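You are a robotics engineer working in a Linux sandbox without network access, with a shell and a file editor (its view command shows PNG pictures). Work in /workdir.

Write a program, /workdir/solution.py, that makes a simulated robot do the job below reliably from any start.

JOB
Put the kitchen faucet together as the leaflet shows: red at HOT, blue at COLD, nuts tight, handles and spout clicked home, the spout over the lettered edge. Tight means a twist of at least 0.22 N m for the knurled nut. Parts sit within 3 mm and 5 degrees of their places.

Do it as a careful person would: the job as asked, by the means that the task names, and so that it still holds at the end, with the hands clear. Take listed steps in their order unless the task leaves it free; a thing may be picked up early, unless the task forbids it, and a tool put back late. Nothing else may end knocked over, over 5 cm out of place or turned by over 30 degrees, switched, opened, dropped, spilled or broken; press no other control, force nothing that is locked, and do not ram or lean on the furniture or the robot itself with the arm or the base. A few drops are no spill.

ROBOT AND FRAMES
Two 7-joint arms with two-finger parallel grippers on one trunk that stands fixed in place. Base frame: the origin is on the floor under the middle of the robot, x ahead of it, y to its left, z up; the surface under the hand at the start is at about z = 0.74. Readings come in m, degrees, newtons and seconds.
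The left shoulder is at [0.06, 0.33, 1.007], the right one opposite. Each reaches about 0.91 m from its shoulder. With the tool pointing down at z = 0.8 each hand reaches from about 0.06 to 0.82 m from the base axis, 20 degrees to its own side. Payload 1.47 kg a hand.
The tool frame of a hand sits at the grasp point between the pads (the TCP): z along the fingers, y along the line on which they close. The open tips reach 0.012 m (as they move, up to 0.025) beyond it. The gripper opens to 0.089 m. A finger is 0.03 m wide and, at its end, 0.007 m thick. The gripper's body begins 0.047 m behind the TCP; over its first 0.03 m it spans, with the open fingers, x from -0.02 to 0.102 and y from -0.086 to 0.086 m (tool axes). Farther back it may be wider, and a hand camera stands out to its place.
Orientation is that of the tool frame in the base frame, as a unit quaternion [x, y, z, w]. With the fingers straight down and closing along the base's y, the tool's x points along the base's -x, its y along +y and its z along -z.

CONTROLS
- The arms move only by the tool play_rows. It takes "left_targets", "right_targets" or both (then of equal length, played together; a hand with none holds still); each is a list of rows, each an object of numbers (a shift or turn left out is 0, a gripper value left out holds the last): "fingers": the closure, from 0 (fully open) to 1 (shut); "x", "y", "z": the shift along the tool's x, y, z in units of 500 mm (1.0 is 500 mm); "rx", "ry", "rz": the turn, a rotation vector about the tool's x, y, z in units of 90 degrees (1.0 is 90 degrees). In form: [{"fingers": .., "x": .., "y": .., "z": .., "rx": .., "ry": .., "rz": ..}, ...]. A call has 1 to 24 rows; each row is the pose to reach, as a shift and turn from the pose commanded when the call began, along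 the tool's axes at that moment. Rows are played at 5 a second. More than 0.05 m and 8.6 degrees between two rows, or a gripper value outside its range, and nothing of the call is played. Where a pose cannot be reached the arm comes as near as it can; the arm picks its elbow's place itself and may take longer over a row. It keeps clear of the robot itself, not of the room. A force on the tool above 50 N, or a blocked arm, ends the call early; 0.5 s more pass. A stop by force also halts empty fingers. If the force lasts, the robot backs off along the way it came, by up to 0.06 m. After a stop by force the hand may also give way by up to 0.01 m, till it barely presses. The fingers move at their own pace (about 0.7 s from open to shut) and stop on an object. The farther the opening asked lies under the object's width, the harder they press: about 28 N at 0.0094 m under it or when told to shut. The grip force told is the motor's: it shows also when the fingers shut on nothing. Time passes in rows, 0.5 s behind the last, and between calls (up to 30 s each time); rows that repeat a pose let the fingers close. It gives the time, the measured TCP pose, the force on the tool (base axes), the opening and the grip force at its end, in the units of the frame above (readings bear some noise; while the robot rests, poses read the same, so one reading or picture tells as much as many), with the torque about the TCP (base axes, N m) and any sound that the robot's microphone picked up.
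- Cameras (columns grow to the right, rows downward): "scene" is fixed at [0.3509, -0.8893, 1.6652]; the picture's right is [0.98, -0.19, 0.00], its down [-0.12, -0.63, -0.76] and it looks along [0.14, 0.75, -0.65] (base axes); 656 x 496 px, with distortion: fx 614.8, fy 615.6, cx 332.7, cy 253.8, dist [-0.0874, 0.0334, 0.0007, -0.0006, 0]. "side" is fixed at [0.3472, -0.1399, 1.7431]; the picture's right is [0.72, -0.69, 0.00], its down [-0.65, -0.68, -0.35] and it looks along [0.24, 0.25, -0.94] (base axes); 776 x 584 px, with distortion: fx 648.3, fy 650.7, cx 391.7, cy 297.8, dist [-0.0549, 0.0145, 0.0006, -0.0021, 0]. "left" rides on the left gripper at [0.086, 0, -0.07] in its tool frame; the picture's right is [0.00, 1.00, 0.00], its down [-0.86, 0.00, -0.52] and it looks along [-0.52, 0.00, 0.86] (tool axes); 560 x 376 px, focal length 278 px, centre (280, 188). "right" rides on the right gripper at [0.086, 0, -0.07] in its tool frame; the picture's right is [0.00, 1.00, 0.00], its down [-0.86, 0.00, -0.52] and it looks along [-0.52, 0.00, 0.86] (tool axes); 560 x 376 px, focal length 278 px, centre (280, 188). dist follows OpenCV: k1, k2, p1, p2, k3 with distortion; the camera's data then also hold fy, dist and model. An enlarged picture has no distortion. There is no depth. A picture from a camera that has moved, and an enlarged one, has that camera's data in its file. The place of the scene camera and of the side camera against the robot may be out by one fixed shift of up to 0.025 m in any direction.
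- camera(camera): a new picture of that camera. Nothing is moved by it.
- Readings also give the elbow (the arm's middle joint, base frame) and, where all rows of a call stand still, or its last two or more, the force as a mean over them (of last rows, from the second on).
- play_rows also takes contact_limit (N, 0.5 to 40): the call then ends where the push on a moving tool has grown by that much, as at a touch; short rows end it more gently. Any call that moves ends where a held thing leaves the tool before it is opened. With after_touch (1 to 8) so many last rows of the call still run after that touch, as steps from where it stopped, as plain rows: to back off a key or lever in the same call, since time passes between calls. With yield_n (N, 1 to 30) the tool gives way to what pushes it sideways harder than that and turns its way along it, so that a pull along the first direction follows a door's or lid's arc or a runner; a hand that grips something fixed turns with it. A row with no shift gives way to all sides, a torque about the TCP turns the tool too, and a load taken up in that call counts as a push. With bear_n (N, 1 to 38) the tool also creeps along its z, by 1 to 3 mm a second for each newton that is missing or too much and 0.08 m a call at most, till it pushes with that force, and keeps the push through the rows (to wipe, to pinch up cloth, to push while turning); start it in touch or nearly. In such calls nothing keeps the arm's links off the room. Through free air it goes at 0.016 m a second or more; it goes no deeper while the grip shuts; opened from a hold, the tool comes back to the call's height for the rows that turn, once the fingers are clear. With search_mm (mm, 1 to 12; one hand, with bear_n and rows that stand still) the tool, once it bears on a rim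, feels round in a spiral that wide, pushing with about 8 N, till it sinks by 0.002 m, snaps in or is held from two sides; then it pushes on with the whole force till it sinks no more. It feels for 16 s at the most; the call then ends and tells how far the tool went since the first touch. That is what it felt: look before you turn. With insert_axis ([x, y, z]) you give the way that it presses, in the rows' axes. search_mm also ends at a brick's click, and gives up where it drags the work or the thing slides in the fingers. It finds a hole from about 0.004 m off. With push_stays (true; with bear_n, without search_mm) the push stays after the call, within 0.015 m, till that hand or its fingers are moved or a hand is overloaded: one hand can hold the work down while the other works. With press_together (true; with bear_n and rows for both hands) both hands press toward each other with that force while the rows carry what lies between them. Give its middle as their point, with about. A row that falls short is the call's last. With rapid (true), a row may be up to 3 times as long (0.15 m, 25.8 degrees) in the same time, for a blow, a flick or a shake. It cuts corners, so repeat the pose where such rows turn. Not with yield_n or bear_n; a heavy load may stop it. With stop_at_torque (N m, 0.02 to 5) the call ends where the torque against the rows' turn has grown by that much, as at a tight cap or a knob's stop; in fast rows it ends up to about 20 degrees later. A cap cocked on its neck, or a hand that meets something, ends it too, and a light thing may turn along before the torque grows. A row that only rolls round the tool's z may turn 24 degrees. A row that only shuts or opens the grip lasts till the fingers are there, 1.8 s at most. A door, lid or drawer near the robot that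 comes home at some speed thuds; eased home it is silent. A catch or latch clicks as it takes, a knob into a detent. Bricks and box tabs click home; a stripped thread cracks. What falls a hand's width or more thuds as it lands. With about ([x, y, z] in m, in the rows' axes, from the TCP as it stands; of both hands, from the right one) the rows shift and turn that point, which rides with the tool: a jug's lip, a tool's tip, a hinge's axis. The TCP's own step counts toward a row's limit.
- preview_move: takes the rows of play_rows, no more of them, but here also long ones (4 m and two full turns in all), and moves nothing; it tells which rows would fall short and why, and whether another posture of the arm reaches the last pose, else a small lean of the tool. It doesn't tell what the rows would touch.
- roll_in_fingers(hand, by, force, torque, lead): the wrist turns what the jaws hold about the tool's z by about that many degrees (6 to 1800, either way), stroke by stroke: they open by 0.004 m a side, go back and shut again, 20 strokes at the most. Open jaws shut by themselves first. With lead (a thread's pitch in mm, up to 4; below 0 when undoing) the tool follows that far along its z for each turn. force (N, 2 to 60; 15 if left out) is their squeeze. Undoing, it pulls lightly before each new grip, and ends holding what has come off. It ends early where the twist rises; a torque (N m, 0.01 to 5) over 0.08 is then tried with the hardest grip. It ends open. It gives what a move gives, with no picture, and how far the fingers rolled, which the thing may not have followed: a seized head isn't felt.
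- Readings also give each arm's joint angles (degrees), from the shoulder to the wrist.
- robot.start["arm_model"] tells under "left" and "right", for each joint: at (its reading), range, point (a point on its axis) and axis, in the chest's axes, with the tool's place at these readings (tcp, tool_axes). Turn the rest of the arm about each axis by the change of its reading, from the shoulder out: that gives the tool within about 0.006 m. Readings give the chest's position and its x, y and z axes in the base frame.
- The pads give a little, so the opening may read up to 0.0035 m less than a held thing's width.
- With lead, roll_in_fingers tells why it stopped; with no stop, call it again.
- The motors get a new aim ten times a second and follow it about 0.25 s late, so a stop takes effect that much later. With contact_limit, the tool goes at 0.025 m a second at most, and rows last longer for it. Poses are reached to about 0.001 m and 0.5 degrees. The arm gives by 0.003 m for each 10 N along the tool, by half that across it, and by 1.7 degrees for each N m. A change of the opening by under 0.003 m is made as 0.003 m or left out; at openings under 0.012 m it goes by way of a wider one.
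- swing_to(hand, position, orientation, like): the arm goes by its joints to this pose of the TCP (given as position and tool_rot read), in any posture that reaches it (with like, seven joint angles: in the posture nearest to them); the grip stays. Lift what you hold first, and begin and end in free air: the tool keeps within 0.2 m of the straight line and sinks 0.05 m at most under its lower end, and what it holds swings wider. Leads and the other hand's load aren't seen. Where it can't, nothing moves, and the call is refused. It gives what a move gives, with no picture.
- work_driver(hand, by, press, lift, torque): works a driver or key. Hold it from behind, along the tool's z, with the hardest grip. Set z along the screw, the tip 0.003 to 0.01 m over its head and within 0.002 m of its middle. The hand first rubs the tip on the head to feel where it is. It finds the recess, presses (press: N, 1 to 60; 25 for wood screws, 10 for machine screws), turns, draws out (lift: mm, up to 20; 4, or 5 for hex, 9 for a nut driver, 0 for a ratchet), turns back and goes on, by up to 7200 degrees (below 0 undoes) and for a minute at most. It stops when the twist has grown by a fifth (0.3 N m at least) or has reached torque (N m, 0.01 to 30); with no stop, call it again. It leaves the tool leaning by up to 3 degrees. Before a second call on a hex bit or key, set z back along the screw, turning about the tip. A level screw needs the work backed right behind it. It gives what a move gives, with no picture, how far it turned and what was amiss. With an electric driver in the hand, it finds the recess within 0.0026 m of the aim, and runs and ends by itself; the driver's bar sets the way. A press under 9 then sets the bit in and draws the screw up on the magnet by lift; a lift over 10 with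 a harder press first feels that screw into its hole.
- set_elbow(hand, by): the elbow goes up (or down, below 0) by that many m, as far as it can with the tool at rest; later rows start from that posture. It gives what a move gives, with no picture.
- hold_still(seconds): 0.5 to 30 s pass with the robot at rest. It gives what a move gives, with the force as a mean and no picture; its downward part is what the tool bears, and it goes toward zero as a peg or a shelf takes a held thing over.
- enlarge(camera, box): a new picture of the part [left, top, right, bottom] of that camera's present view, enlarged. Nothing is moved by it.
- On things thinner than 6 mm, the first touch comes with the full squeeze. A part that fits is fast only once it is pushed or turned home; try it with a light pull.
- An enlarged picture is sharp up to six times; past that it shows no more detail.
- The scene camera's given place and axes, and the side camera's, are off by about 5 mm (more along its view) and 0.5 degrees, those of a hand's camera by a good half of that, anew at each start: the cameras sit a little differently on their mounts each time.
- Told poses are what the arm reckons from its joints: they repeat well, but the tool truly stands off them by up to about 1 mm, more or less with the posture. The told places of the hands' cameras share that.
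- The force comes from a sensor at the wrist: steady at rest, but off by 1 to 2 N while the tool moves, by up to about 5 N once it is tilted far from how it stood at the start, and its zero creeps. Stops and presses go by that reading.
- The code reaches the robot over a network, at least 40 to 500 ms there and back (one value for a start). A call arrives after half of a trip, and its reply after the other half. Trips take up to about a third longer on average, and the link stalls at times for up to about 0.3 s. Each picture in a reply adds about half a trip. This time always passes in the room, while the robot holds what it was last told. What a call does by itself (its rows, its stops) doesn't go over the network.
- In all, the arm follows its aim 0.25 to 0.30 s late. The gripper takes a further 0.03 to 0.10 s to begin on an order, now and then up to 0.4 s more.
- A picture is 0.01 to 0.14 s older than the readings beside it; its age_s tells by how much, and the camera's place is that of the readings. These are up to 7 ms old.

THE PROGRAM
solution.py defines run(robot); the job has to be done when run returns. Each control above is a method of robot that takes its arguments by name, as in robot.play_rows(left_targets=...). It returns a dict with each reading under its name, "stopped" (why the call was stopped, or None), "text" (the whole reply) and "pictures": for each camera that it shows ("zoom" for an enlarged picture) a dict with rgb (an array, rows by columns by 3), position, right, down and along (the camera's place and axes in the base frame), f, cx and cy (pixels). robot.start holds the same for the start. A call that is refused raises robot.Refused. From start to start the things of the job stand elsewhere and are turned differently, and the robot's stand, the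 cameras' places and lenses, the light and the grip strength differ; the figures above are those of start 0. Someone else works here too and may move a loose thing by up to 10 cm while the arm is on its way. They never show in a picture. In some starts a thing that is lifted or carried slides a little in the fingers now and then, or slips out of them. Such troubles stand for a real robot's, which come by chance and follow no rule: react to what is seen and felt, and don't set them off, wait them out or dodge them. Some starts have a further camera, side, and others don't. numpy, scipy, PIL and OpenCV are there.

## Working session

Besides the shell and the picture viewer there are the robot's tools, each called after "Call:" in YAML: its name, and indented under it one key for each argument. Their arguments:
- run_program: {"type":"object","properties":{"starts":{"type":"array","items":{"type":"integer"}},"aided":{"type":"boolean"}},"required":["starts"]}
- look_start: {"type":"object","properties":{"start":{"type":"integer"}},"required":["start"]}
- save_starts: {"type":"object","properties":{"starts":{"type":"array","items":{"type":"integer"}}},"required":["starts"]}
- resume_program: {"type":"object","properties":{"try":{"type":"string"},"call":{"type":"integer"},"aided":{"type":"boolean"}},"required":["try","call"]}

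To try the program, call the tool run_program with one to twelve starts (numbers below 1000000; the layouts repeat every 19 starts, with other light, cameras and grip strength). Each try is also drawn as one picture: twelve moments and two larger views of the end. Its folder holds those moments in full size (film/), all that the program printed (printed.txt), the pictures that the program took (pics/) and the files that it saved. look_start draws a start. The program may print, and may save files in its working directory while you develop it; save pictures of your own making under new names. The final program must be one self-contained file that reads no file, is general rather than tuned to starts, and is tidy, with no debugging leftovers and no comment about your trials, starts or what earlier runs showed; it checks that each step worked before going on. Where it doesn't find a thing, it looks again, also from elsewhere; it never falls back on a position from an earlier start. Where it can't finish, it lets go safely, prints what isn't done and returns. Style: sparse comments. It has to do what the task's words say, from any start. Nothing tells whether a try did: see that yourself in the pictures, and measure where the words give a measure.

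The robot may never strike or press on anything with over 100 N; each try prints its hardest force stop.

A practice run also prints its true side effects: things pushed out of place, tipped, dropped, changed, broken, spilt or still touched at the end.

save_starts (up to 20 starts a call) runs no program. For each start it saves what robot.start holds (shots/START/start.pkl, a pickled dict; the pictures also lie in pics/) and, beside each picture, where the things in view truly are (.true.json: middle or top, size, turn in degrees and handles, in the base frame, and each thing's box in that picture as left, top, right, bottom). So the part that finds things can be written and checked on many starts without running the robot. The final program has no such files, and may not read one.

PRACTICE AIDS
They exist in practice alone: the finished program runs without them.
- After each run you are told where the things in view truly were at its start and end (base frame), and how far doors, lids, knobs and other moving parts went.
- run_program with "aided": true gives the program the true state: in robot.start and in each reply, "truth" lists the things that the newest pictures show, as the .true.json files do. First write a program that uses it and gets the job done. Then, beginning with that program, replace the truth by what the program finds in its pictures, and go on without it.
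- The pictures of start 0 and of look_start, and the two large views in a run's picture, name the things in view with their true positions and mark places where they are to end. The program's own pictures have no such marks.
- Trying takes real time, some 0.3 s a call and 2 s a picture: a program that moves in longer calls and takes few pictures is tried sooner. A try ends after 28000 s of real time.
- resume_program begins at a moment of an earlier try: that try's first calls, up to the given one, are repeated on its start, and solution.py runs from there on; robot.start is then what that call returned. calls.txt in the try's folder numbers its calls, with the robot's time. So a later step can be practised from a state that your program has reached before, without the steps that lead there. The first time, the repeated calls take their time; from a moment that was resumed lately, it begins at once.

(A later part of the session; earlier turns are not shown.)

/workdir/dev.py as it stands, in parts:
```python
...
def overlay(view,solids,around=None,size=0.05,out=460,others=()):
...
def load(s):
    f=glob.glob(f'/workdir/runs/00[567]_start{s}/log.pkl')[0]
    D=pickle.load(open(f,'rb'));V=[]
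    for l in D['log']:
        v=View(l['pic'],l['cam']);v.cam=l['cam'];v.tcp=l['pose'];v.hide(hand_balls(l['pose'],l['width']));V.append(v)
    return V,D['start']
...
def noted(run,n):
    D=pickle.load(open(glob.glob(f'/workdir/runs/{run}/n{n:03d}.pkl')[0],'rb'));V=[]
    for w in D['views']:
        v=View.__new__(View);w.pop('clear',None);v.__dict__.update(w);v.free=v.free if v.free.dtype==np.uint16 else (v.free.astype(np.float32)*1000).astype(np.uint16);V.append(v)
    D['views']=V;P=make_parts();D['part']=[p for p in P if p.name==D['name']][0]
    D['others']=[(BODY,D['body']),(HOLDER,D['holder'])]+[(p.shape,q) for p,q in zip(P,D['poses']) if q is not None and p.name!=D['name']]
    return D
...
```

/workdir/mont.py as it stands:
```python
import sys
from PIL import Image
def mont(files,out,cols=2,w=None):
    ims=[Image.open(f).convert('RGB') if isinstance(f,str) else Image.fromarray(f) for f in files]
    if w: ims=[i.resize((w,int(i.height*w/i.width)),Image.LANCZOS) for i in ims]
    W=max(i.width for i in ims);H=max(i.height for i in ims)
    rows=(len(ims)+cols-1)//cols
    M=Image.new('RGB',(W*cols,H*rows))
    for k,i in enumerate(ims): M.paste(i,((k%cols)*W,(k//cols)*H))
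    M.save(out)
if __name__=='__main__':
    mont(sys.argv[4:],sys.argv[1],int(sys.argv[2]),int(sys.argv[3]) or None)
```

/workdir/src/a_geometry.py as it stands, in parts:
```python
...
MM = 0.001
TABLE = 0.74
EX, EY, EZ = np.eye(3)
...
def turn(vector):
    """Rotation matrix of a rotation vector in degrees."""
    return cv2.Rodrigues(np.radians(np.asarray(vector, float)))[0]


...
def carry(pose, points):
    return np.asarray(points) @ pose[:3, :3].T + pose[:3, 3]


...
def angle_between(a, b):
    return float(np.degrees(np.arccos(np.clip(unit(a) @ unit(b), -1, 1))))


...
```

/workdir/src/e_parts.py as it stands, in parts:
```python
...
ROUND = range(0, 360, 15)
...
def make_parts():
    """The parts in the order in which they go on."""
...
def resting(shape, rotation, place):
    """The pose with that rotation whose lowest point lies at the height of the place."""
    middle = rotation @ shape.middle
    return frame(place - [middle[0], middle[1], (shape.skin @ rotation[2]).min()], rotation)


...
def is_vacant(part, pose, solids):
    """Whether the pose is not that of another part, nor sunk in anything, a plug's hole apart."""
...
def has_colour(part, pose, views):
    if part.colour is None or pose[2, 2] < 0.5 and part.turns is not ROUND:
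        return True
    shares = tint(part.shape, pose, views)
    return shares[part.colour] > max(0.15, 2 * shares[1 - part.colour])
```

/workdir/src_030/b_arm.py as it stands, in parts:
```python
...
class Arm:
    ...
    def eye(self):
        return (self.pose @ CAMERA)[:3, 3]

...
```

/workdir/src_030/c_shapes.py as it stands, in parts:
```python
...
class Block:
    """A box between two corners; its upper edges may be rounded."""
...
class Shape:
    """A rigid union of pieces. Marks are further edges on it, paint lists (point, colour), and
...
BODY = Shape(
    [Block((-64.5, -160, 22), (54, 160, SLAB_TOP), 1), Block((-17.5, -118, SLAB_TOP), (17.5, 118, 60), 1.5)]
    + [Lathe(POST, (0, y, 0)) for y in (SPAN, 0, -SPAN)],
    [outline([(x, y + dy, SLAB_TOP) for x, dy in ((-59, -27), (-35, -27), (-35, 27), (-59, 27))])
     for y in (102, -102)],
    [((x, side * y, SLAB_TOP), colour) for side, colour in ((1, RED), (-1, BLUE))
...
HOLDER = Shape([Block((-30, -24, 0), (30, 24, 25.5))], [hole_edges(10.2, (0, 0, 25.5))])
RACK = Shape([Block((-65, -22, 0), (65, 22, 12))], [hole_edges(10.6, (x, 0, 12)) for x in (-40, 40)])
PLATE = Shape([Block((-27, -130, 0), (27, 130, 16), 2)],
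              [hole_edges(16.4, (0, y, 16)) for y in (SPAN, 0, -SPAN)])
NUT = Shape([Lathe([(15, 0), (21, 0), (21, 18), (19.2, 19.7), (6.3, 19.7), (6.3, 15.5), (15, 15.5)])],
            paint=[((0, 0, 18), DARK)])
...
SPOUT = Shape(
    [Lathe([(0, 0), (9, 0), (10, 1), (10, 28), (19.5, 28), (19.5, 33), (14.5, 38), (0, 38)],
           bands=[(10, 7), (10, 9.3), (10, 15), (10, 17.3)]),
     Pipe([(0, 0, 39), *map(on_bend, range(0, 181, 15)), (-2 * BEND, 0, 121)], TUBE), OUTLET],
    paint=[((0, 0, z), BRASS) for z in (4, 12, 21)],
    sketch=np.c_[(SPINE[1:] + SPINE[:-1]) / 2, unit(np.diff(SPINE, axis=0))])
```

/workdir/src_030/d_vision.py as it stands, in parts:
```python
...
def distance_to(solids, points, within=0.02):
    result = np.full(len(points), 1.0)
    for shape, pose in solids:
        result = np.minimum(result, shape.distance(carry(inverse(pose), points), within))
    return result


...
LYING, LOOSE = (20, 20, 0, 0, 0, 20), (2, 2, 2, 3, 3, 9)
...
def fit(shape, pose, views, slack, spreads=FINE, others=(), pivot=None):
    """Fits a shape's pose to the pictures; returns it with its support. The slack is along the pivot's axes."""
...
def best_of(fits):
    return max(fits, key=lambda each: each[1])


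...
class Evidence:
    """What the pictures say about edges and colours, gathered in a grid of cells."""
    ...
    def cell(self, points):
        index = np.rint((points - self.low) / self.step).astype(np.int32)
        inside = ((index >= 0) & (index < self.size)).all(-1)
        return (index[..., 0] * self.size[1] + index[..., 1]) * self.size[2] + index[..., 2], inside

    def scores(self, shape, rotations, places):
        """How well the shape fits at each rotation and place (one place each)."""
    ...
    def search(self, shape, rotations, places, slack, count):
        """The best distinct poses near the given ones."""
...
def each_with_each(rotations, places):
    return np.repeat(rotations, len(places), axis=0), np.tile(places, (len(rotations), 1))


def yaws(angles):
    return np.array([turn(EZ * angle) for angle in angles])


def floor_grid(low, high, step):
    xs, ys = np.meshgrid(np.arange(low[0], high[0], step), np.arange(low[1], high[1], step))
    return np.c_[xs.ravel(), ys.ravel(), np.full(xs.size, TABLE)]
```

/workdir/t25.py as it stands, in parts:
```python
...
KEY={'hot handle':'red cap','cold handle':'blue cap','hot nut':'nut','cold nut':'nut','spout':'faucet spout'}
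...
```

```bash
cd /workdir; grep -v "register\|  push\|rolled\|travel" runs/032_start74/notes.txt | sed -n '/DROPPED hot nut/,$p' | cut -c1-190 | head -90
```

```text
DROPPED hot nut from [608.89 276.81 922.05]
   TROUBLE the hot nut slipped out of the fingers
   no vantage left 0 0
  search#15 hot nut s=0.00 d=[0. 0. 0.] r=[0. 0. 0.] yaw -27.3 tilt 0.2 | true-fit [   1.41    0.49 -121.95] yaw 96.0 tilt 0
  in place#16 hot nut s=0.08 d=[ 40.64 -45.56 -88.45] r=[-0.03 -0.16 -0.01] yaw -27.3 tilt 0.0 | true-fit [-39.23  46.05 -33.5 ] yaw 96.0 tilt 0
  found#16 hot nut s=0.00 d=[0. 0. 0.] r=[0. 0. 0.] yaw -179.7 tilt 91.1 | true-fit [-63.19 -32.04  41.76] yaw 96.0 tilt 0
   take hot nut left 0.054 [0. 0. 0.] 46.151 45.000 [0.65 0.23 0.82]
  confirm#16 hot nut s=0.02 d=[0.38 0.18 0.  ] r=[-0.  0.  0.] yaw -179.7 tilt 91.1 | true-fit [-63.58 -32.21  41.76] yaw 96.0 tilt 0
   TROUBLE the hot nut is not where it was
  search#17 hot nut s=0.00 d=[0. 0. 0.] r=[0. 0. 0.] yaw -179.7 tilt 91.1 | true-fit [-63.19 -32.04  41.76] yaw 96.0 tilt 0
  in place#18 hot nut s=0.07 d=[ 7.88  1.04 -5.88] r=[ 0.  -0.   0.8] yaw -178.9 tilt 91.1 | true-fit [-71.08 -33.08  47.65] yaw 96.0 tilt 0
  found#18 hot nut s=0.00 d=[0. 0. 0.] r=[0. 0. 0.] yaw -101.8 tilt 72.5 | true-fit [-113.08  131.01  -33.19] yaw 96.0 tilt 0
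   take hot nut left 0.064 [0. 0. 0.] 42.679 30.000 [0.65 0.23 0.82]
  confirm#18 hot nut s=0.03 d=[-12.09   5.1    0.  ] r=[-2.55  0.19 -8.11] yaw -109.6 tilt 72.5 | true-fit [-100.99  125.91  -33.19] yaw 96.0 tilt 0
   TROUBLE the hot nut is not where it was
  search#19 hot nut s=0.00 d=[0. 0. 0.] r=[0. 0. 0.] yaw -101.8 tilt 72.5 | true-fit [-113.08  131.01  -33.19] yaw 96.0 tilt 0
  in place#20 hot nut s=0.08 d=[-78.51  87.27 -14.04] r=[-0.29 72.52  0.08] yaw -124.9 tilt 0.0 | true-fit [-34.57  43.74 -19.15] yaw 96.0 tilt 0
  found#20 hot nut s=0.00 d=[0. 0. 0.] r=[0. 0. 0.] yaw 147.3 tilt 1.0 | true-fit [ 1.22  1.97 -0.53] yaw 96.0 tilt 0
   take hot nut left 0.064 [0. 0. 0.] 0.981 0.000 [0.65 0.23 0.82]
  confirm#20 hot nut s=0.39 d=[0.93 1.02 0.  ] r=[-0.  0.  0.] yaw 147.3 tilt 1.0 | true-fit [ 0.3   0.95 -0.53] yaw 96.0 tilt 0
   gripped 0.042 0.042 28.0 [0.1 1.  0.5]
  hold#21 hot nut s=0.40 d=[-0.03  1.59 -0.56] r=[0. 0. 0.] yaw 150.2 tilt 0.2 | true-fit [ 0.69 -0.26 -0.37] yaw 99.0 tilt 1
    [left play_rows t=890 p=[649.2 230.4 855.3]] stopped in row 6 (left hand): touch | 
   lowered -0.271 [ 0.16 -0.09  1.03]
  review#22 hot nut s=0.47 d=[0.04 0.66 5.61] r=[-0.   -0.   -0.16] yaw 149.9 tilt 0.0 | true-fit [ 0.51 -0.63  0.54] yaw 99.0 tilt 0
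  review#23 hot nut s=0.43 d=[-0.12  0.38 -0.55] r=[0.   0.   0.12] yaw 0.2 tilt 0.0 | true-fit [ 0.67 -0.35  0.7 ] yaw 97.0 tilt 0
   DONE hot nut 1056.700
   take cold nut left 0.064 [0. 0. 0.] 0.000 0.000 [0.65 0.03 0.82]
  confirm#24 cold nut s=0.45 d=[-1.23 -0.48  0.  ] r=[0. 0. 0.] yaw 20.9 tilt 0.0 | true-fit [1.42 0.71 0.15] yaw 26.0 tilt 0
   gripped 0.042 0.042 28.4 [-0.4  0.6  1. ]
DROPPED cold nut from [433.28 287.65 842.15]
   TROUBLE the cold nut slipped out of the fingers
  search#25 cold nut s=0.00 d=[0. 0. 0.] r=[0. 0. 0.] yaw 20.9 tilt 0.4 | true-fit [  0.82  -0.65 -91.95] yaw 28.0 tilt 0
  in place#26 cold nut s=0.23 d=[ -0.65  -0.74 -91.84] r=[ 0.41 -0.01 -0.06] yaw 20.9 tilt 0.0 | true-fit [ 1.48  0.09 -0.11] yaw 28.0 tilt 0
  found#26 cold nut s=0.00 d=[0. 0. 0.] r=[0. 0. 0.] yaw 20.9 tilt 0.0 | true-fit [1.48 0.09 0.15] yaw 28.0 tilt 0
   take cold nut left 0.064 [0. 0. 0.] 0.000 0.000 [0.65 0.03 0.82]
  confirm#26 cold nut s=0.43 d=[-0.86 -1.04  0.  ] r=[0. 0. 0.] yaw 20.9 tilt 0.0 | true-fit [2.34 1.13 0.15] yaw 28.0 tilt 0
   gripped 0.042 0.042 28.2 [-0.3  0.7  0.8]
    [left play_rows t=1178 p=[492.7 246.7 912.5]] stopped in row 9 (left hand): the held thing left the tool | thud
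   TROUBLE the cold nut slipped out of the fingers
    [left hold_still t=1180 p=[493.  246.9 912.7]]  | thud, thud, thud
  search#27 cold nut s=0.00 d=[0. 0. 0.] r=[0. 0. 0.] yaw 19.7 tilt 0.3 | true-fit [156.93 -14.83 -66.85] yaw 97.0 tilt 0
  in place#28 cold nut s=0.06 d=[ 160.6  -220.49  -53.82] r=[-0.2  -0.28  0.02] yaw 19.8 tilt 0.0 | true-fit [ -3.67 205.67 -13.03] yaw 97.0 tilt 0
  found#28 cold nut s=0.00 d=[0. 0. 0.] r=[0. 0. 0.] yaw -89.3 tilt 90.0 | true-fit [ 76.67 152.23  74.87] yaw 97.0 tilt 0
   take cold nut left 0.054 [0. 0. 0.] 0.360 0.000 [0.54 0.04 0.76]
  confirm#28 cold nut s=-0.01 d=[ 1.03 -0.34  0.  ] r=[-0.   -0.   -0.02] yaw -89.3 tilt 90.0 | true-fit [ 75.63 152.57  74.87] yaw 97.0 tilt 0
   TROUBLE the cold nut is not where it was
  search#29 cold nut s=0.00 d=[0. 0. 0.] r=[0. 0. 0.] yaw -89.3 tilt 90.0 | true-fit [ 76.67 152.23  74.87] yaw 97.0 tilt 0
  in place#30 cold nut s=0.04 d=[ 77.48 -52.18  75.99] r=[-1.16 89.97  0.02] yaw -89.6 tilt 0.0 | true-fit [ -0.81 204.41  -1.12] yaw 97.0 tilt 0
  found#30 cold nut s=0.00 d=[0. 0. 0.] r=[0. 0. 0.] yaw -146.8 tilt 46.4 | true-fit [243.48 286.5   73.56] yaw 97.0 tilt 0
   take cold nut right 0.054 [-0.01  0.02  0.  ] 16.783 30.000 [0.65 0.03 0.82]
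  confirm#30 cold nut s=-0.01 d=[-1.19 -0.05  0.  ] r=[-0.01  0.   -0.01] yaw -146.8 tilt 46.4 | true-fit [244.67 286.55  73.56] yaw 97.0 tilt 0
   TROUBLE the cold nut is not where it was
  search#31 cold nut s=0.00 d=[0. 0. 0.] r=[0. 0. 0.] yaw -146.8 tilt 46.4 | true-fit [243.48 286.5   73.56] yaw 97.0 tilt 0
  in place#32 cold nut s=0.13 d=[-6.77  0.72 -5.17] r=[ 0.26 -5.59  0.36] yaw -143.6 tilt 52.0 | true-fit [250.25 285.78  78.73] yaw 97.0 tilt 0
  found#32 cold nut s=0.00 d=[0. 0. 0.] r=[0. 0. 0.] yaw -99.4 tilt 47.6 | true-fit [416.43 312.49  24.28] yaw 97.0 tilt 0
   take cold nut right 0.064 [0. 0. 0.] 17.617 30.000 [0.65 0.03 0.82]
  confirm#32 cold nut s=0.06 d=[-4.6  -8.83  0.  ] r=[-13.24   3.13 -14.49] yaw -113.9 tilt 47.6 | true-fit [421.03 321.32  24.28] yaw 97.0 tilt 0
   TROUBLE the cold nut is not where it was
  search#33 cold nut s=0.00 d=[0. 0. 0.] r=[0. 0. 0.] yaw -99.4 tilt 47.6 | true-fit [416.43 312.49  24.28] yaw 97.0 tilt 0
  in place#34 cold nut s=0.06 d=[ 0.48 -0.72 -0.97] r=[ 0.   -0.   -0.54] yaw -99.9 tilt 47.6 | true-fit [415.95 313.21  25.26] yaw 97.0 tilt 0
  found#34 cold nut s=0.00 d=[0. 0. 0.] r=[0. 0. 0.] yaw 90.2 tilt 108.7 | true-fit [470.84 445.02  71.32] yaw 97.0 tilt 0
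   take cold nut left 0.064 [0. 0. 0.] 48.695 60.000 [0.65 0.03 0.82]
  confirm#34 cold nut s=0.06 d=[ 0.88 -0.05  0.  ] r=[-0.   -0.   -0.01] yaw 90.2 tilt 108.7 | true-fit [469.96 445.08  71.32] yaw 97.0 tilt 0
   TROUBLE the cold nut is not where it was
  search#35 cold nut s=0.00 d=[0. 0. 0.] r=[0. 0. 0.] yaw 90.2 tilt 108.7 | true-fit [470.84 445.02  71.32] yaw 97.0 tilt 0
  in place#36 cold nut s=0.14 d=[-0.14  1.38  6.09] r=[ 0.02 -4.39 -0.15] yaw 90.1 tilt 104.3 | true-fit [470.99 443.65  65.22] yaw 97.0 tilt 0
  found#36 cold nut s=0.00 d=[0. 0. 0.] r=[0. 0. 0.] yaw -113.6 tilt 124.5 | true-fit [632.17 277.63 -19.39] yaw 97.0 tilt 0
   take cold nut right 0.064 [0. 0. 0.] 64.808 60.000 [0.65 0.03 0.82]
   preview right 21 right hand would fall short: row 19, 20, 21 (row 19: the arm would meet the robot's body; short by 0.008 m and 3.0 degrees; no clear posture reaches the last pose from he
   preview right 21 right hand would fall short: row 19, 20, 21 (row 19: the arm would meet the robot's body; short by 0.008 m and 3.0 degrees; no clear posture reaches the last pose from he
   preview right 21 right hand would fall short: row 21 (row 21: the arm would meet the robot's body; short by 0.018 m and 6.0 degrees; no clear posture reaches the last pose from here; it d
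   preview right 18 right hand would fall short: row 1, 2, 3, 4, 5, 6, 7, 8, 9, 10, 11, 12, 13, 14, 15, 16, 17, 18 (row 1: the arm would meet the robot's body; short by 0.018 m and 6.0 degre
   preview right 15 right hand would fall short: row 3, 4, 5, 6, 7, 8, 9, 10, 11, 12, 13, 14, 15 (row 3: the arm would meet the robot's body; short by 0.007 m and 1.0 degrees; no clear postu
   preview right 21 right hand would fall short: row 3, 4, 5, 6, 7, 8, 9, 10, 11, 12, 13, 14, 15, 16, 17, 18, 19, 20, 21 (row 3: the arm would meet the robot's body; short by 0.007 m and 2.0
   preview right 21 right hand would fall short: row 5, 6, 7, 8, 9, 10, 11, 12, 13, 14, 15, 16, 17, 18, 19, 20, 21 (row 5: the arm would meet the robot's body; short by 0.011 m and 4.0 degre
   preview right 21 right hand would fall short: row 7, 8, 9, 10, 11, 12, 13, 14, 15, 16, 17, 18, 19, 20, 21 (row 7: the arm would meet the robot's body; short by 0.017 m and 6.0 degrees; no
   preview right 21 right hand would fall short: row 7, 8, 9, 10, 11, 12, 13, 14, 15, 16, 17, 18, 19, 20, 21 (row 7: the arm would meet the robot's body; short by 0.027 m and 0.0 degrees; no
   preview right 15 right hand would fall short: row 3, 4, 5, 6, 7, 8, 9, 10, 11, 12, 13, 14, 15 (row 3: the arm would meet the robot's body; short by 0.007 m and 1.0 degrees; no clear postu
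   preview right 21 right hand would fall short: row 3, 4, 5, 6, 7, 8, 9, 10, 11, 12, 13, 14, 15, 16, 17, 18, 19, 20, 21 (row 3: the arm would meet the robot's body; short by 0.007 m and 2.0
   preview right 21 right hand would fall short: row 5, 6, 7, 8, 9, 10, 11, 12, 13, 14, 15, 16, 17, 18, 19, 20, 21 (row 5: the arm would meet the robot's body; short by 0.011 m and 4.0 degre
   preview right 21 right hand would fall short: row 7, 8, 9, 10, 11, 12, 13, 14, 15, 16, 17, 18, 19, 20, 21 (row 7: the arm would meet the robot's body; short by 0.017 m and 6.0 degrees; no
   preview right 21 right hand would fall short: row 7, 8, 9, 10, 11, 12, 13, 14, 15, 16, 17, 18, 19, 20, 21 (row 7: the arm would meet the robot's body; short by 0.027 m and 0.0 degrees; no
   preview right 21 right hand would fall short: row 6, 8, 11, 12, 13, 14, 15, 16, 17, 18, 19, 20, 21 (row 6: the arm would meet the robot's body; short by 0.008 m and 2.0 degrees; no clear 
   preview right 21 right hand would fall short: row 4, 5, 6, 7, 8, 9, 10, 11, 12, 13, 14, 15, 16, 17, 18, 19, 20, 21 (row 4: the arm would meet the robot's body; short by 0.008 m and 0.0 de
   TROUBLE no clear way for the right hand
   take cold nut right 0.064 [0. 0. 0.] 64.808 60.000 [0.65 0.03 0.82]
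   preview right 15 right hand would fall short: row 3, 4, 5, 6, 7, 8, 9, 10, 11, 12, 13, 14, 15 (row 3: the arm would meet the robot's body; short by 0.007 m and 1.0 degrees; no clear postu
   preview right 21 right hand would fall short: row 3, 4, 5, 6, 7, 8, 9, 10, 11, 12, 13, 14, 15, 16, 17, 18, 19, 20, 21 (row 3: the arm would meet the robot's body; short by 0.007 m and 2.0
   preview right 21 right hand would fall short: row 5, 6, 7, 8, 9, 10, 11, 12, 13, 14, 15, 16, 17, 18, 19, 20, 21 (row 5: the arm would meet the robot's body; short by 0.011 m and 4.0 degre
```

```bash
cd /workdir; cat > t33.py <<'EOF'
from dev import *
from t25 import KEY
def truth_of(D):
    p=D['part'];P=make_parts()
    T=[t for t in D['truth'] if KEY.get(p.name,p.name) in t['name']]
    if 'nut' in p.name:
        o=[q for q,x in zip(D['poses'],P) if 'nut' in x.name and x.name!=p.name][0]
        T=[t for t in T if np.linalg.norm(carry(o,NUT.middle)-t['centre'])>0.01]
    return T[0] if T else None
if __name__=='__main__':
  ims=[]
  for run,n in (('032_start66',40),('032_start74',15),('032_start67',36),('032_start61',10),('032_start66',28)):
    D=noted(run,n);t=truth_of(D);print(run,n,{k:v for k,v in t.items() if k!='box'})
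    row=[overlay(v,[],t['centre'],0.06,330) for v in D['views']]
    ims+=row+[np.zeros((330,330,3),np.uint8)]*(4-len(row))
  mont(ims,'v/m.png',4)
EOF
python t33.py
```

```text
032_start66 40 {'name': 'spout collar', 'centre': [0.499, -0.089, 0.761], 'size': [0.041, 0.041, 0.024], 'yaw': -45.0, 'tilt': 90, 'foot_top_z': [0.732, 0.789]}
032_start74 15 {'name': 'knurled nut', 'centre': [0.61, 0.277, 0.8], 'size': [0.042, 0.042, 0.02], 'yaw': 96.0, 'tilt': 0, 'foot_top_z': [0.79, 0.81]}
032_start67 36 {'name': 'blue capped handle', 'centre': [0.568, -0.189, 0.757], 'size': [0.056, 0.056, 0.034], 'yaw': 118.0, 'tilt': 180, 'foot_top_z': [0.74, 0.774]}
032_start61 10 {'name': 'hot cartridge', 'centre': [0.718, 0.114, 0.754], 'size': [0.028, 0.028, 0.056], 'yaw': -105.0, 'tilt': 82, 'foot_top_z': [0.735, 0.772]}
032_start66 28 {'name': 'red capped handle', 'centre': [0.445, -0.163, 0.759], 'size': [0.056, 0.056, 0.034], 'yaw': -126.0, 'tilt': 74, 'foot_top_z': [0.716, 0.802]}
```

View /workdir/v/m.png

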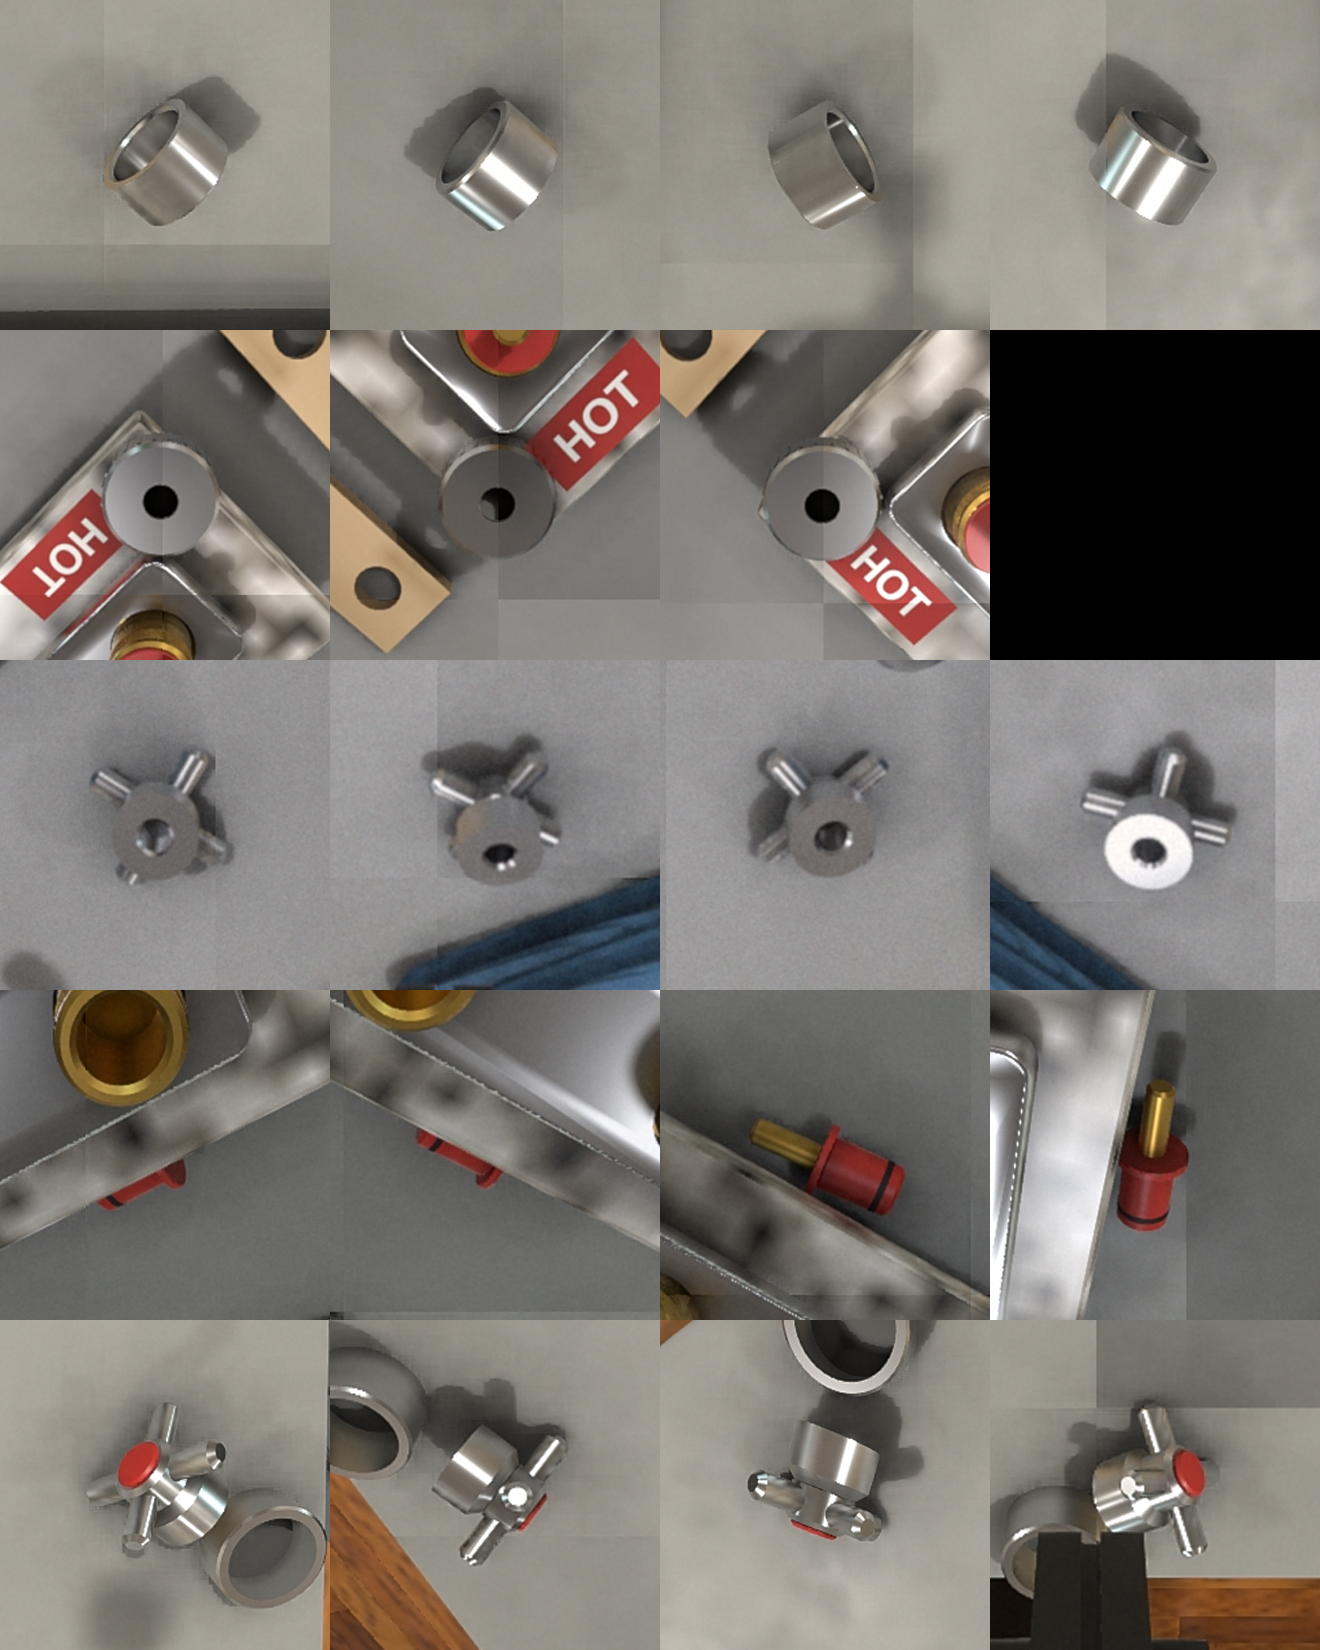

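```bash
cd /workdir; cat > t34.py <<'EOF'
from t33 import *
import re
# list of search cases: first search after each loss, with the truth
C=[]
for f in sorted(glob.glob('runs/03[2-9]_start*/notes.txt')+glob.glob('runs/02[4-9]_start*/notes.txt')+glob.glob('runs/030_start*/notes.txt')):
    run=f.split('/')[1];seen=set()
    for l in open(f):
        m=re.match(r'\s+(search|overlook)#(\d+) (.*?) s=',l)
        if not m: continue
        n=int(m.group(2))
        try: D=noted(run,n)
        except Exception as e: continue
        if D['tag']!=m.group(1): continue
        t=truth_of(D)
        if t is None or t['centre'][2]<0.7: continue
        key=(m.group(1),D['name'],tuple(t['centre']))
        far=np.abs(carry(D['prior'],D['part'].shape.middle)[:2]-t['centre'][:2]).max() if D['prior'] is not None else 0
        if key in seen or (m.group(1)=='search' and far>0.16): continue
        seen.add(key);C.append((run,n));print(run,n,D['tag'],D['name'],len(D['views']),t['centre'],t['tilt'],'%.2f'%far)
pickle.dump(C,open('cases.pkl','wb'))
EOF
python t34.py; du -sh runs; df -h . | tail -1
```

```text
025_start28 7 search deck plate 4 [0.526, -0.12, 0.748] 0 0.00
025_start28 50 overlook collar 12 [0.65, -0.121, 0.818] 0 0.00
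025_start28 55 search spout 4 [0.605, -0.116, 0.9] 0 0.00
025_start28 65 search spout 4 [0.601, -0.116, 0.899] 3 0.01
026_start0 32 search spout 4 [0.659, -0.224, 0.835] 3 0.00
026_start0 33 overlook spout 11 [0.659, -0.224, 0.835] 3 0.00
026_start39 1 search spout 4 [0.655, -0.253, 0.759] 82 0.03
026_start46 7 search deck plate 4 [0.522, -0.012, 0.748] 0 0.00
029_start50 1 search spout 3 [0.706, -0.279, 0.777] 85 0.00
030_start40 40 search spout 1 [0.655, 0.025, 0.9] 0 0.00
030_start41 23 search hot handle 4 [0.467, -0.361, 0.757] 0 0.09
030_start51 4 search deck plate 4 [0.574, -0.002, 0.748] 0 0.00
032_start61 10 search hot cartridge 4 [0.718, 0.114, 0.754] 82 0.05
032_start65 1 search spout 4 [0.655, -0.304, 0.755] 94 0.01
032_start65 17 search hot nut 4 [0.474, 0.029, 0.75] 0 0.02
032_start65 30 search cold handle 4 [0.633, -0.356, 0.757] 0 0.11
032_start65 40 search collar 4 [0.484, -0.03, 0.752] 0 0.01
032_start66 16 search hot nut 4 [0.465, -0.052, 0.75] 0 0.01
032_start66 18 search hot nut 4 [0.465, -0.057, 0.75] 0 0.00
032_start66 28 search hot handle 4 [0.445, -0.163, 0.759] 74 0.10
032_start66 33 search cold handle 4 [0.531, -0.411, 0.757] 0 0.11
032_start66 38 search collar 4 [0.41, -0.126, 0.752] 0 0.01
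032_start66 40 search collar 4 [0.499, -0.089, 0.761] 90 0.02
032_start66 43 overlook collar 12 [0.499, -0.089, 0.761] 90 0.08
032_start67 1 search spout 4 [0.64, -0.053, 0.776] 96 0.03
032_start67 14 search cold cartridge 1 [0.786, 0.029, 0.754] 82 0.03
032_start67 22 search hot nut 4 [0.475, 0.224, 0.75] 0 0.01
032_start67 36 search cold handle 4 [0.568, -0.189, 0.757] 180 0.06
032_start67 37 overlook cold handle 10 [0.568, -0.189, 0.757] 180 0.06
032_start68 7 search hot cartridge 4 [0.552, 0.231, 0.754] 82 0.04
032_start68 19 search cold nut 4 [0.439, 0.239, 0.75] 0 0.00
032_start71 1 search spout 4 [0.782, -0.353, 0.755] 94 0.02
032_start71 3 search spout 4 [0.784, -0.353, 0.755] 94 0.00
032_start74 15 search hot nut 3 [0.61, 0.277, 0.8] 0 0.00
032_start74 25 search cold nut 4 [0.434, 0.287, 0.75] 0 0.00
7.9G	runs
/dev/vda        252G  9.4G   72G  12% /
```

```bash
cd /workdir; cat > t35.py <<'EOF'
from t33 import *
def join_tiles(tiles):
    logs=[[np.log(t+1.0) for t in row] for row in tiles]
    top,bottom=(np.median(r[0][:,-1]-r[1][:,0],axis=0) for r in logs)
    left,right=(np.median(logs[0][k][-1]-logs[1][k][0],axis=0) for k in (0,1))
    g=np.linalg.lstsq([[-1,1,0,0],[0,0,-1,1],[-1,0,1,0],[0,-1,0,1]],np.array([top,bottom,left,right]),rcond=None)[0]
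    g=np.exp(g).reshape(2,2,3)
    return np.vstack([np.hstack([np.clip(t*k,0,255).astype(np.uint8) for t,k in zip(row,gs)]) for row,gs in zip(tiles,g)]),g
def fixv(v):
    if v.rgb.shape[0]==752:
        v.rgb,g=join_tiles([[v.rgb[t:t+376,l:l+560] for l in (0,560)] for t in (0,376)]);v.levels={}
        return g
def case(run,n):
    D=noted(run,n);P=make_parts()
    D['solids']=[(BODY,D['body']),(HOLDER,D['holder'])]
    for (lo,hi,pose) in D['fixed']:
        if hi[1]>0.3: D['solids'].append((Shape([Block(lo/MM,hi/MM)]),pose))
        elif abs(hi[2]-0.012)<0.001: D['solids'].append((RACK,pose))
    D['solids']+=[(p.shape,q) for p,q,l in zip(P,D['poses'],D['lost']) if q is not None and not l and p.name!=D['name']]
    return D
if __name__=='__main__':
    D=case('032_start66',28);a=[v.rgb.copy() for v in D['views'][2:]]
    for v in D['views']: print(fixv(v).round(2).tolist())
    mont(a+[v.rgb for v in D['views'][2:]],'v/m.png',2,700)
EOF
python t35.py
```

```text
[[[1.02, 1.01, 1.01], [0.94, 0.93, 0.93]], [[1.04, 1.05, 1.05], [1.01, 1.01, 1.01]]]
[[[0.99, 0.98, 0.98], [1.07, 1.07, 1.08]], [[1.01, 1.0, 0.99], [0.94, 0.95, 0.96]]]
[[[0.95, 0.95, 0.95], [1.07, 1.07, 1.07]], [[1.0, 1.01, 1.02], [0.98, 0.98, 0.97]]]
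[[[0.92, 0.92, 0.92], [1.2, 1.2, 1.21]], [[0.94, 0.94, 0.93], [0.96, 0.96, 0.96]]]
```

View /workdir/v/m.png

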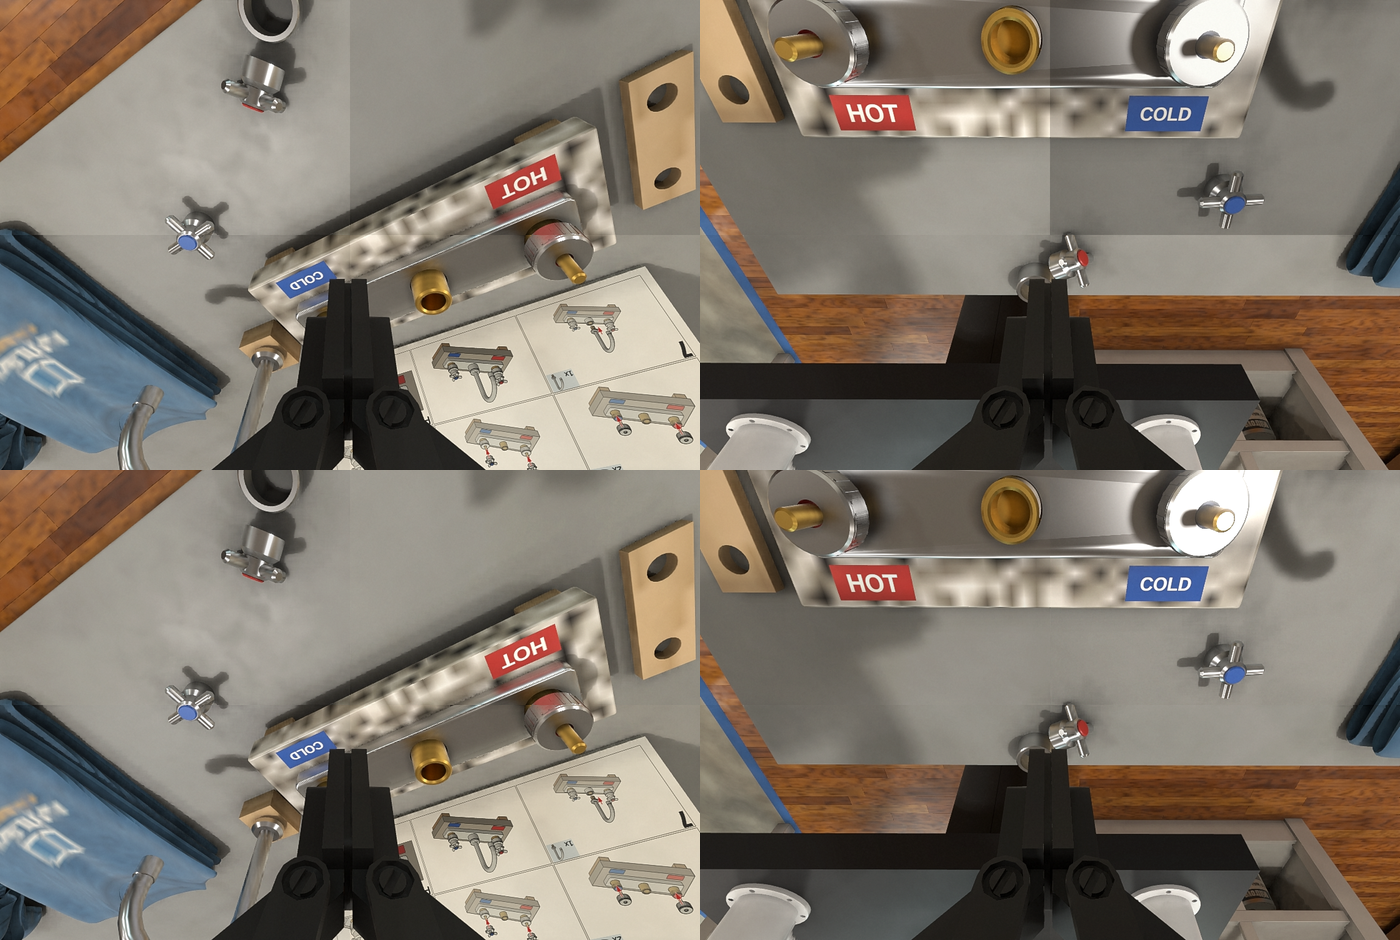

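```bash
cd /workdir; cat > t36.py <<'EOF'
from t35 import *
def ground(solids, places):
    heights = np.zeros(len(places))
    for height in np.arange(1, 72, 2) * MM:
        heights[distance_to(solids, places + height * EZ, 0) < 0] = height + MM
    return (places + heights[:, None] * EZ)[heights < 0.07]
def leans_of(p):
    if 'handle' in p.name: return [np.eye(3)]+[turn(EX*a)@turn(EZ*45) for a in (74,168,180)]
    return p.leans
def propose2(part, evidence, floor, lean, count):
    shape, long = part.shape, part.shape is PLATE
    rest=resting(shape,lean,np.zeros(3))
    flat=abs(lean[2,2])>0.999
    spins = yaws(range(0, 180, 4) if long else range(0,360,15) if not flat else (0,) if part.turns is ROUND else (0, 30, 60))
    floor = floor[evidence.busy[evidence.cell(floor + carry(rest,shape.middle))[0]] > (0.01 if long else 0.03)]
    spins,places=each_with_each(spins,floor)
    return evidence.search(shape, spins@lean, places+spins@rest[:3,3], (2, 4 if long else 2, 0, 0, 0, 2 if long else 10), count)
if __name__=='__main__':
  for run,n in pickle.load(open('cases.pkl','rb'))[int(sys.argv[1])::2]:
    D=case(run,n);p=D['part'];V=D['views'];S=D['solids'];t=truth_of(D)
    if p.shape is SPOUT or t['centre'][2]>0.81: continue
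    for v in V: fixv(v)
    t0=time.time()
    near=carry(D['prior'],p.shape.middle);span=0.16+p.size
    lo,hi=(np.r_[near[:2]-span,TABLE],np.r_[near[:2]+span,TABLE+0.13]) if D['tag']=='search' else (np.r_[0.35,D['body'][1,3]-0.44,TABLE],D['body'][:3,3]+(0.27,0.44,0.13))
    E=Evidence(V,lo,hi,0.003,S);fl=ground(S,floor_grid(lo,hi,0.006 if p.shape is PLATE else 0.003))
    F=[]
    for li,lean in enumerate(leans_of(p)):
        for up in (0,1):
            for k,q in enumerate(propose2(p,E,fl[(fl[:,2]>TABLE)==up],lean,8)):
                if not is_vacant(p,q,S): continue
                q,su=fit(p.shape,q,V,LYING,others=S)
                e=np.linalg.norm(carry(q,p.shape.middle)-t['centre'])/MM;et=abs(angle_between(q[:3,2],EZ)-t['tilt'])
                if is_vacant(p,q,S) and has_colour(p,q,V): F.append((su,'%.2f%s(l%d u%d #%d)'%(su,'*' if e<4 and et<8 else '~' if e<15 else '',li,up,k)))
    print(run[4:],n,p.name,len(V),t['tilt'],*[x for _,x in sorted(F,reverse=True)[:4]],'%.0fs'%(time.time()-t0),flush=True)
EOF
(python t36.py 0 > o1.txt 2>&1 & python t36.py 1 > o2.txt 2>&1; wait); cat o1.txt o2.txt
```

```text
start28 7 deck plate 4 0 0.35*(l0 u0 #0) 0.30(l0 u0 #1) 0.27(l0 u0 #4) 0.12(l0 u0 #6) 25s
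start41 23 hot handle 4 0 0.28*(l0 u0 #0) 0.05(l1 u1 #6) 0.05(l1 u0 #4) 0.04(l2 u1 #7) 23s
start61 10 hot cartridge 4 82 0.30*(l1 u0 #1) 0.06(l1 u0 #2) 0.06(l1 u0 #4) 0.05(l1 u0 #3) 10s
start65 17 hot nut 4 0 0.29*(l0 u0 #0) 0.13(l1 u1 #7) 0.08(l1 u1 #4) 0.07(l0 u1 #0) 12s
start65 40 collar 4 0 0.28*(l0 u0 #0) 0.15(l1 u1 #5) 0.13(l1 u1 #4) 0.05(l1 u1 #0) 10s
start66 18 hot nut 4 0 0.35*(l0 u0 #0) 0.20(l1 u1 #5) 0.11(l1 u1 #3) 0.08(l1 u0 #6) 12s
start66 33 cold handle 4 0 0.27*(l0 u0 #0) 0.04(l3 u1 #1) 0.04(l1 u1 #0) 0.03(l3 u1 #3) 23s
start66 40 collar 4 90 0.21(l0 u0 #6) 0.05(l0 u0 #7) 0.04(l1 u1 #0) 0.03(l1 u1 #3) 9s
start67 22 hot nut 4 0 0.24*(l0 u0 #0) 0.09(l2 u0 #2) 0.08~(l1 u0 #6) 0.05(l0 u0 #2) 11s
start67 37 cold handle 10 180 0.18*(l3 u0 #1) 0.07~(l2 u0 #5) 0.03(l2 u0 #0) 0.03(l1 u1 #7) 55s
start68 19 cold nut 4 0 0.33*(l0 u0 #0) 0.09(l1 u1 #4) 0.08(l1 u1 #3) 0.08(l1 u1 #7) 11s
start74 25 cold nut 4 0 0.23*(l0 u0 #0) 0.06(l2 u1 #0) 0.05(l1 u0 #2) 0.05(l1 u1 #2) 11s
start46 7 deck plate 4 0 0.32*(l0 u0 #0) 0.20(l0 u0 #3) 0.19(l0 u0 #2) 0.15(l0 u0 #7) 24s
start51 4 deck plate 4 0 0.25*(l0 u0 #0) 0.16(l0 u0 #3) 0.15(l0 u0 #4) 0.10~(l2 u0 #0) 23s
start65 30 cold handle 4 0 0.17*(l0 u0 #0) 0.05(l1 u1 #4) 0.04(l1 u0 #2) 0.04(l1 u1 #3) 25s
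start66 16 hot nut 4 0 0.37*(l0 u0 #0) 0.10(l2 u1 #1) 0.06(l0 u1 #0) 0.05(l0 u1 #3) 11s
start66 28 hot handle 4 74 0.21*(l1 u0 #0) 0.09(l3 u0 #3) 0.06(l2 u0 #5) 0.06(l2 u0 #7) 23s
start66 38 collar 4 0 0.43*(l0 u0 #0) 0.05(l1 u1 #4) 0.05(l1 u1 #1) 0.04(l1 u0 #7) 8s
start66 43 collar 12 90 0.07(l1 u1 #5) 0.06(l1 u1 #4) 0.06(l1 u1 #0) 0.05(l1 u1 #7) 31s
start67 14 cold cartridge 1 82 0.28*(l1 u0 #0) 0.09(l0 u0 #0) 0.07(l1 u0 #6) 0.06(l1 u0 #2) 7s
start67 36 cold handle 4 180 0.10*(l3 u0 #2) 0.06(l3 u0 #6) 0.05~(l2 u0 #3) 0.04(l1 u1 #1) 20s
start68 7 hot cartridge 4 82 0.29*(l1 u0 #0) 0.05(l1 u1 #2) 0.03~(l1 u0 #1) 0.02(l0 u1 #3) 10s
start74 15 hot nut 3 0 0.28*(l0 u1 #0) 0.17(l1 u0 #2) 0.16(l1 u0 #6) 0.10(l1 u0 #7) 10s
```

```bash
cd /workdir; cat > t37.py <<'EOF'
from t36 import *
D=case('032_start66',40);p=D['part'];V=D['views'];S=D['solids'];t=truth_of(D)
for v in V: fixv(v)
near=carry(D['prior'],p.shape.middle);span=0.16+p.size
lo,hi=np.r_[near[:2]-span,TABLE],np.r_[near[:2]+span,TABLE+0.13]
E=Evidence(V,lo,hi,0.003,S);fl=ground(S,floor_grid(lo,hi,0.003))
F=[fit(p.shape,resting(p.shape,turn(EZ*y)@p.leans[1],np.r_[t['centre'][:2],TABLE]),V,LYING,others=S) for y in range(0,360,15)]
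q,su=best_of(F);print(su,carry(q,p.shape.middle),E.scores(p.shape,q[None,:3,:3],q[None,:3,3]),E.busy[E.cell(carry(q,p.shape.middle))[0]],is_vacant(p,q,S))
for lean in p.leans:
  for r in propose2(p,E,fl[fl[:,2]==TABLE],lean,8):
    print(carry(r,p.shape.middle),E.scores(p.shape,r[None,:3,:3],r[None,:3,3]),is_vacant(p,r,S),fit(p.shape,r,V,LYING,others=S)[1])
print([ (x.name,None if q is None else q[:3,3].round(3)) for x,q in zip(make_parts(),D['poses'])])
mont([overlay(v,[(p.shape,q)]) for v in V],'v/m.png',2,800)
EOF
python t37.py
```

```text
0.41696447650198315 [ 0.4985 -0.0888  0.7604] [0.0166] 0.4026 True
[ 0.5015 -0.0907  0.7518] [0.1197] True 0.01876795897864042
[ 0.4939 -0.0727  0.7518] [0.0868] True 0.01678954326362778
[0.3476 0.0154 0.7518] [0.0673] True 0.018690959737449123
[0.3954 0.0144 0.7518] [0.0662] True 0.010195244641742457
[0.3604 0.0081 0.7518] [0.0626] True 0.023681615687565546
[0.6227 0.0387 0.7518] [0.0548] True 0.136298280655529
[0.3075 0.0544 0.7518] [0.0532] True 0.045324705331484756
[ 0.6265 -0.2824  0.7518] [0.0522] True 0.2075984025711238
[ 0.5699 -0.045   0.7604] [0.1279] True 0.008992880884998477
[ 0.5699 -0.0643  0.7604] [0.1259] True 0.017897022112564
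[ 0.5698 -0.03    0.7604] [0.1236] True 0.03147080773991425
[ 0.5696 -0.1617  0.7604] [0.119] True 0.037319499261977404
[ 0.5699 -0.1142  0.7604] [0.1173] True 0.02069972783598112
[ 0.5682 -0.1324  0.7604] [0.1169] True 0.027741936124356884
[ 0.5698 -0.0752  0.7604] [0.1143] True 0.002023410779001579
[ 0.5698 -0.2139  0.7604] [0.1119] True 0.022779979878822302
[('deck plate', array([ 0.649, -0.12 ,  0.79 ])), ('hot cartridge', array([ 0.649, -0.019,  0.802])), ('cold cartridge', array([ 0.649, -0.222,  0.802])), ('hot nut', array([ 0.649, -0.019,  0.817])), ('cold nut', array([ 0.649, -0.222,  0.817])), ('hot handle', array([ 0.649, -0.019,  0.84 ])), ('cold handle', array([ 0.649, -0.222,  0.84 ])), ('collar', array([ 0.474, -0.113,  0.85 ])), ('spout', array([ 0.701, -0.344,  0.739]))]
```

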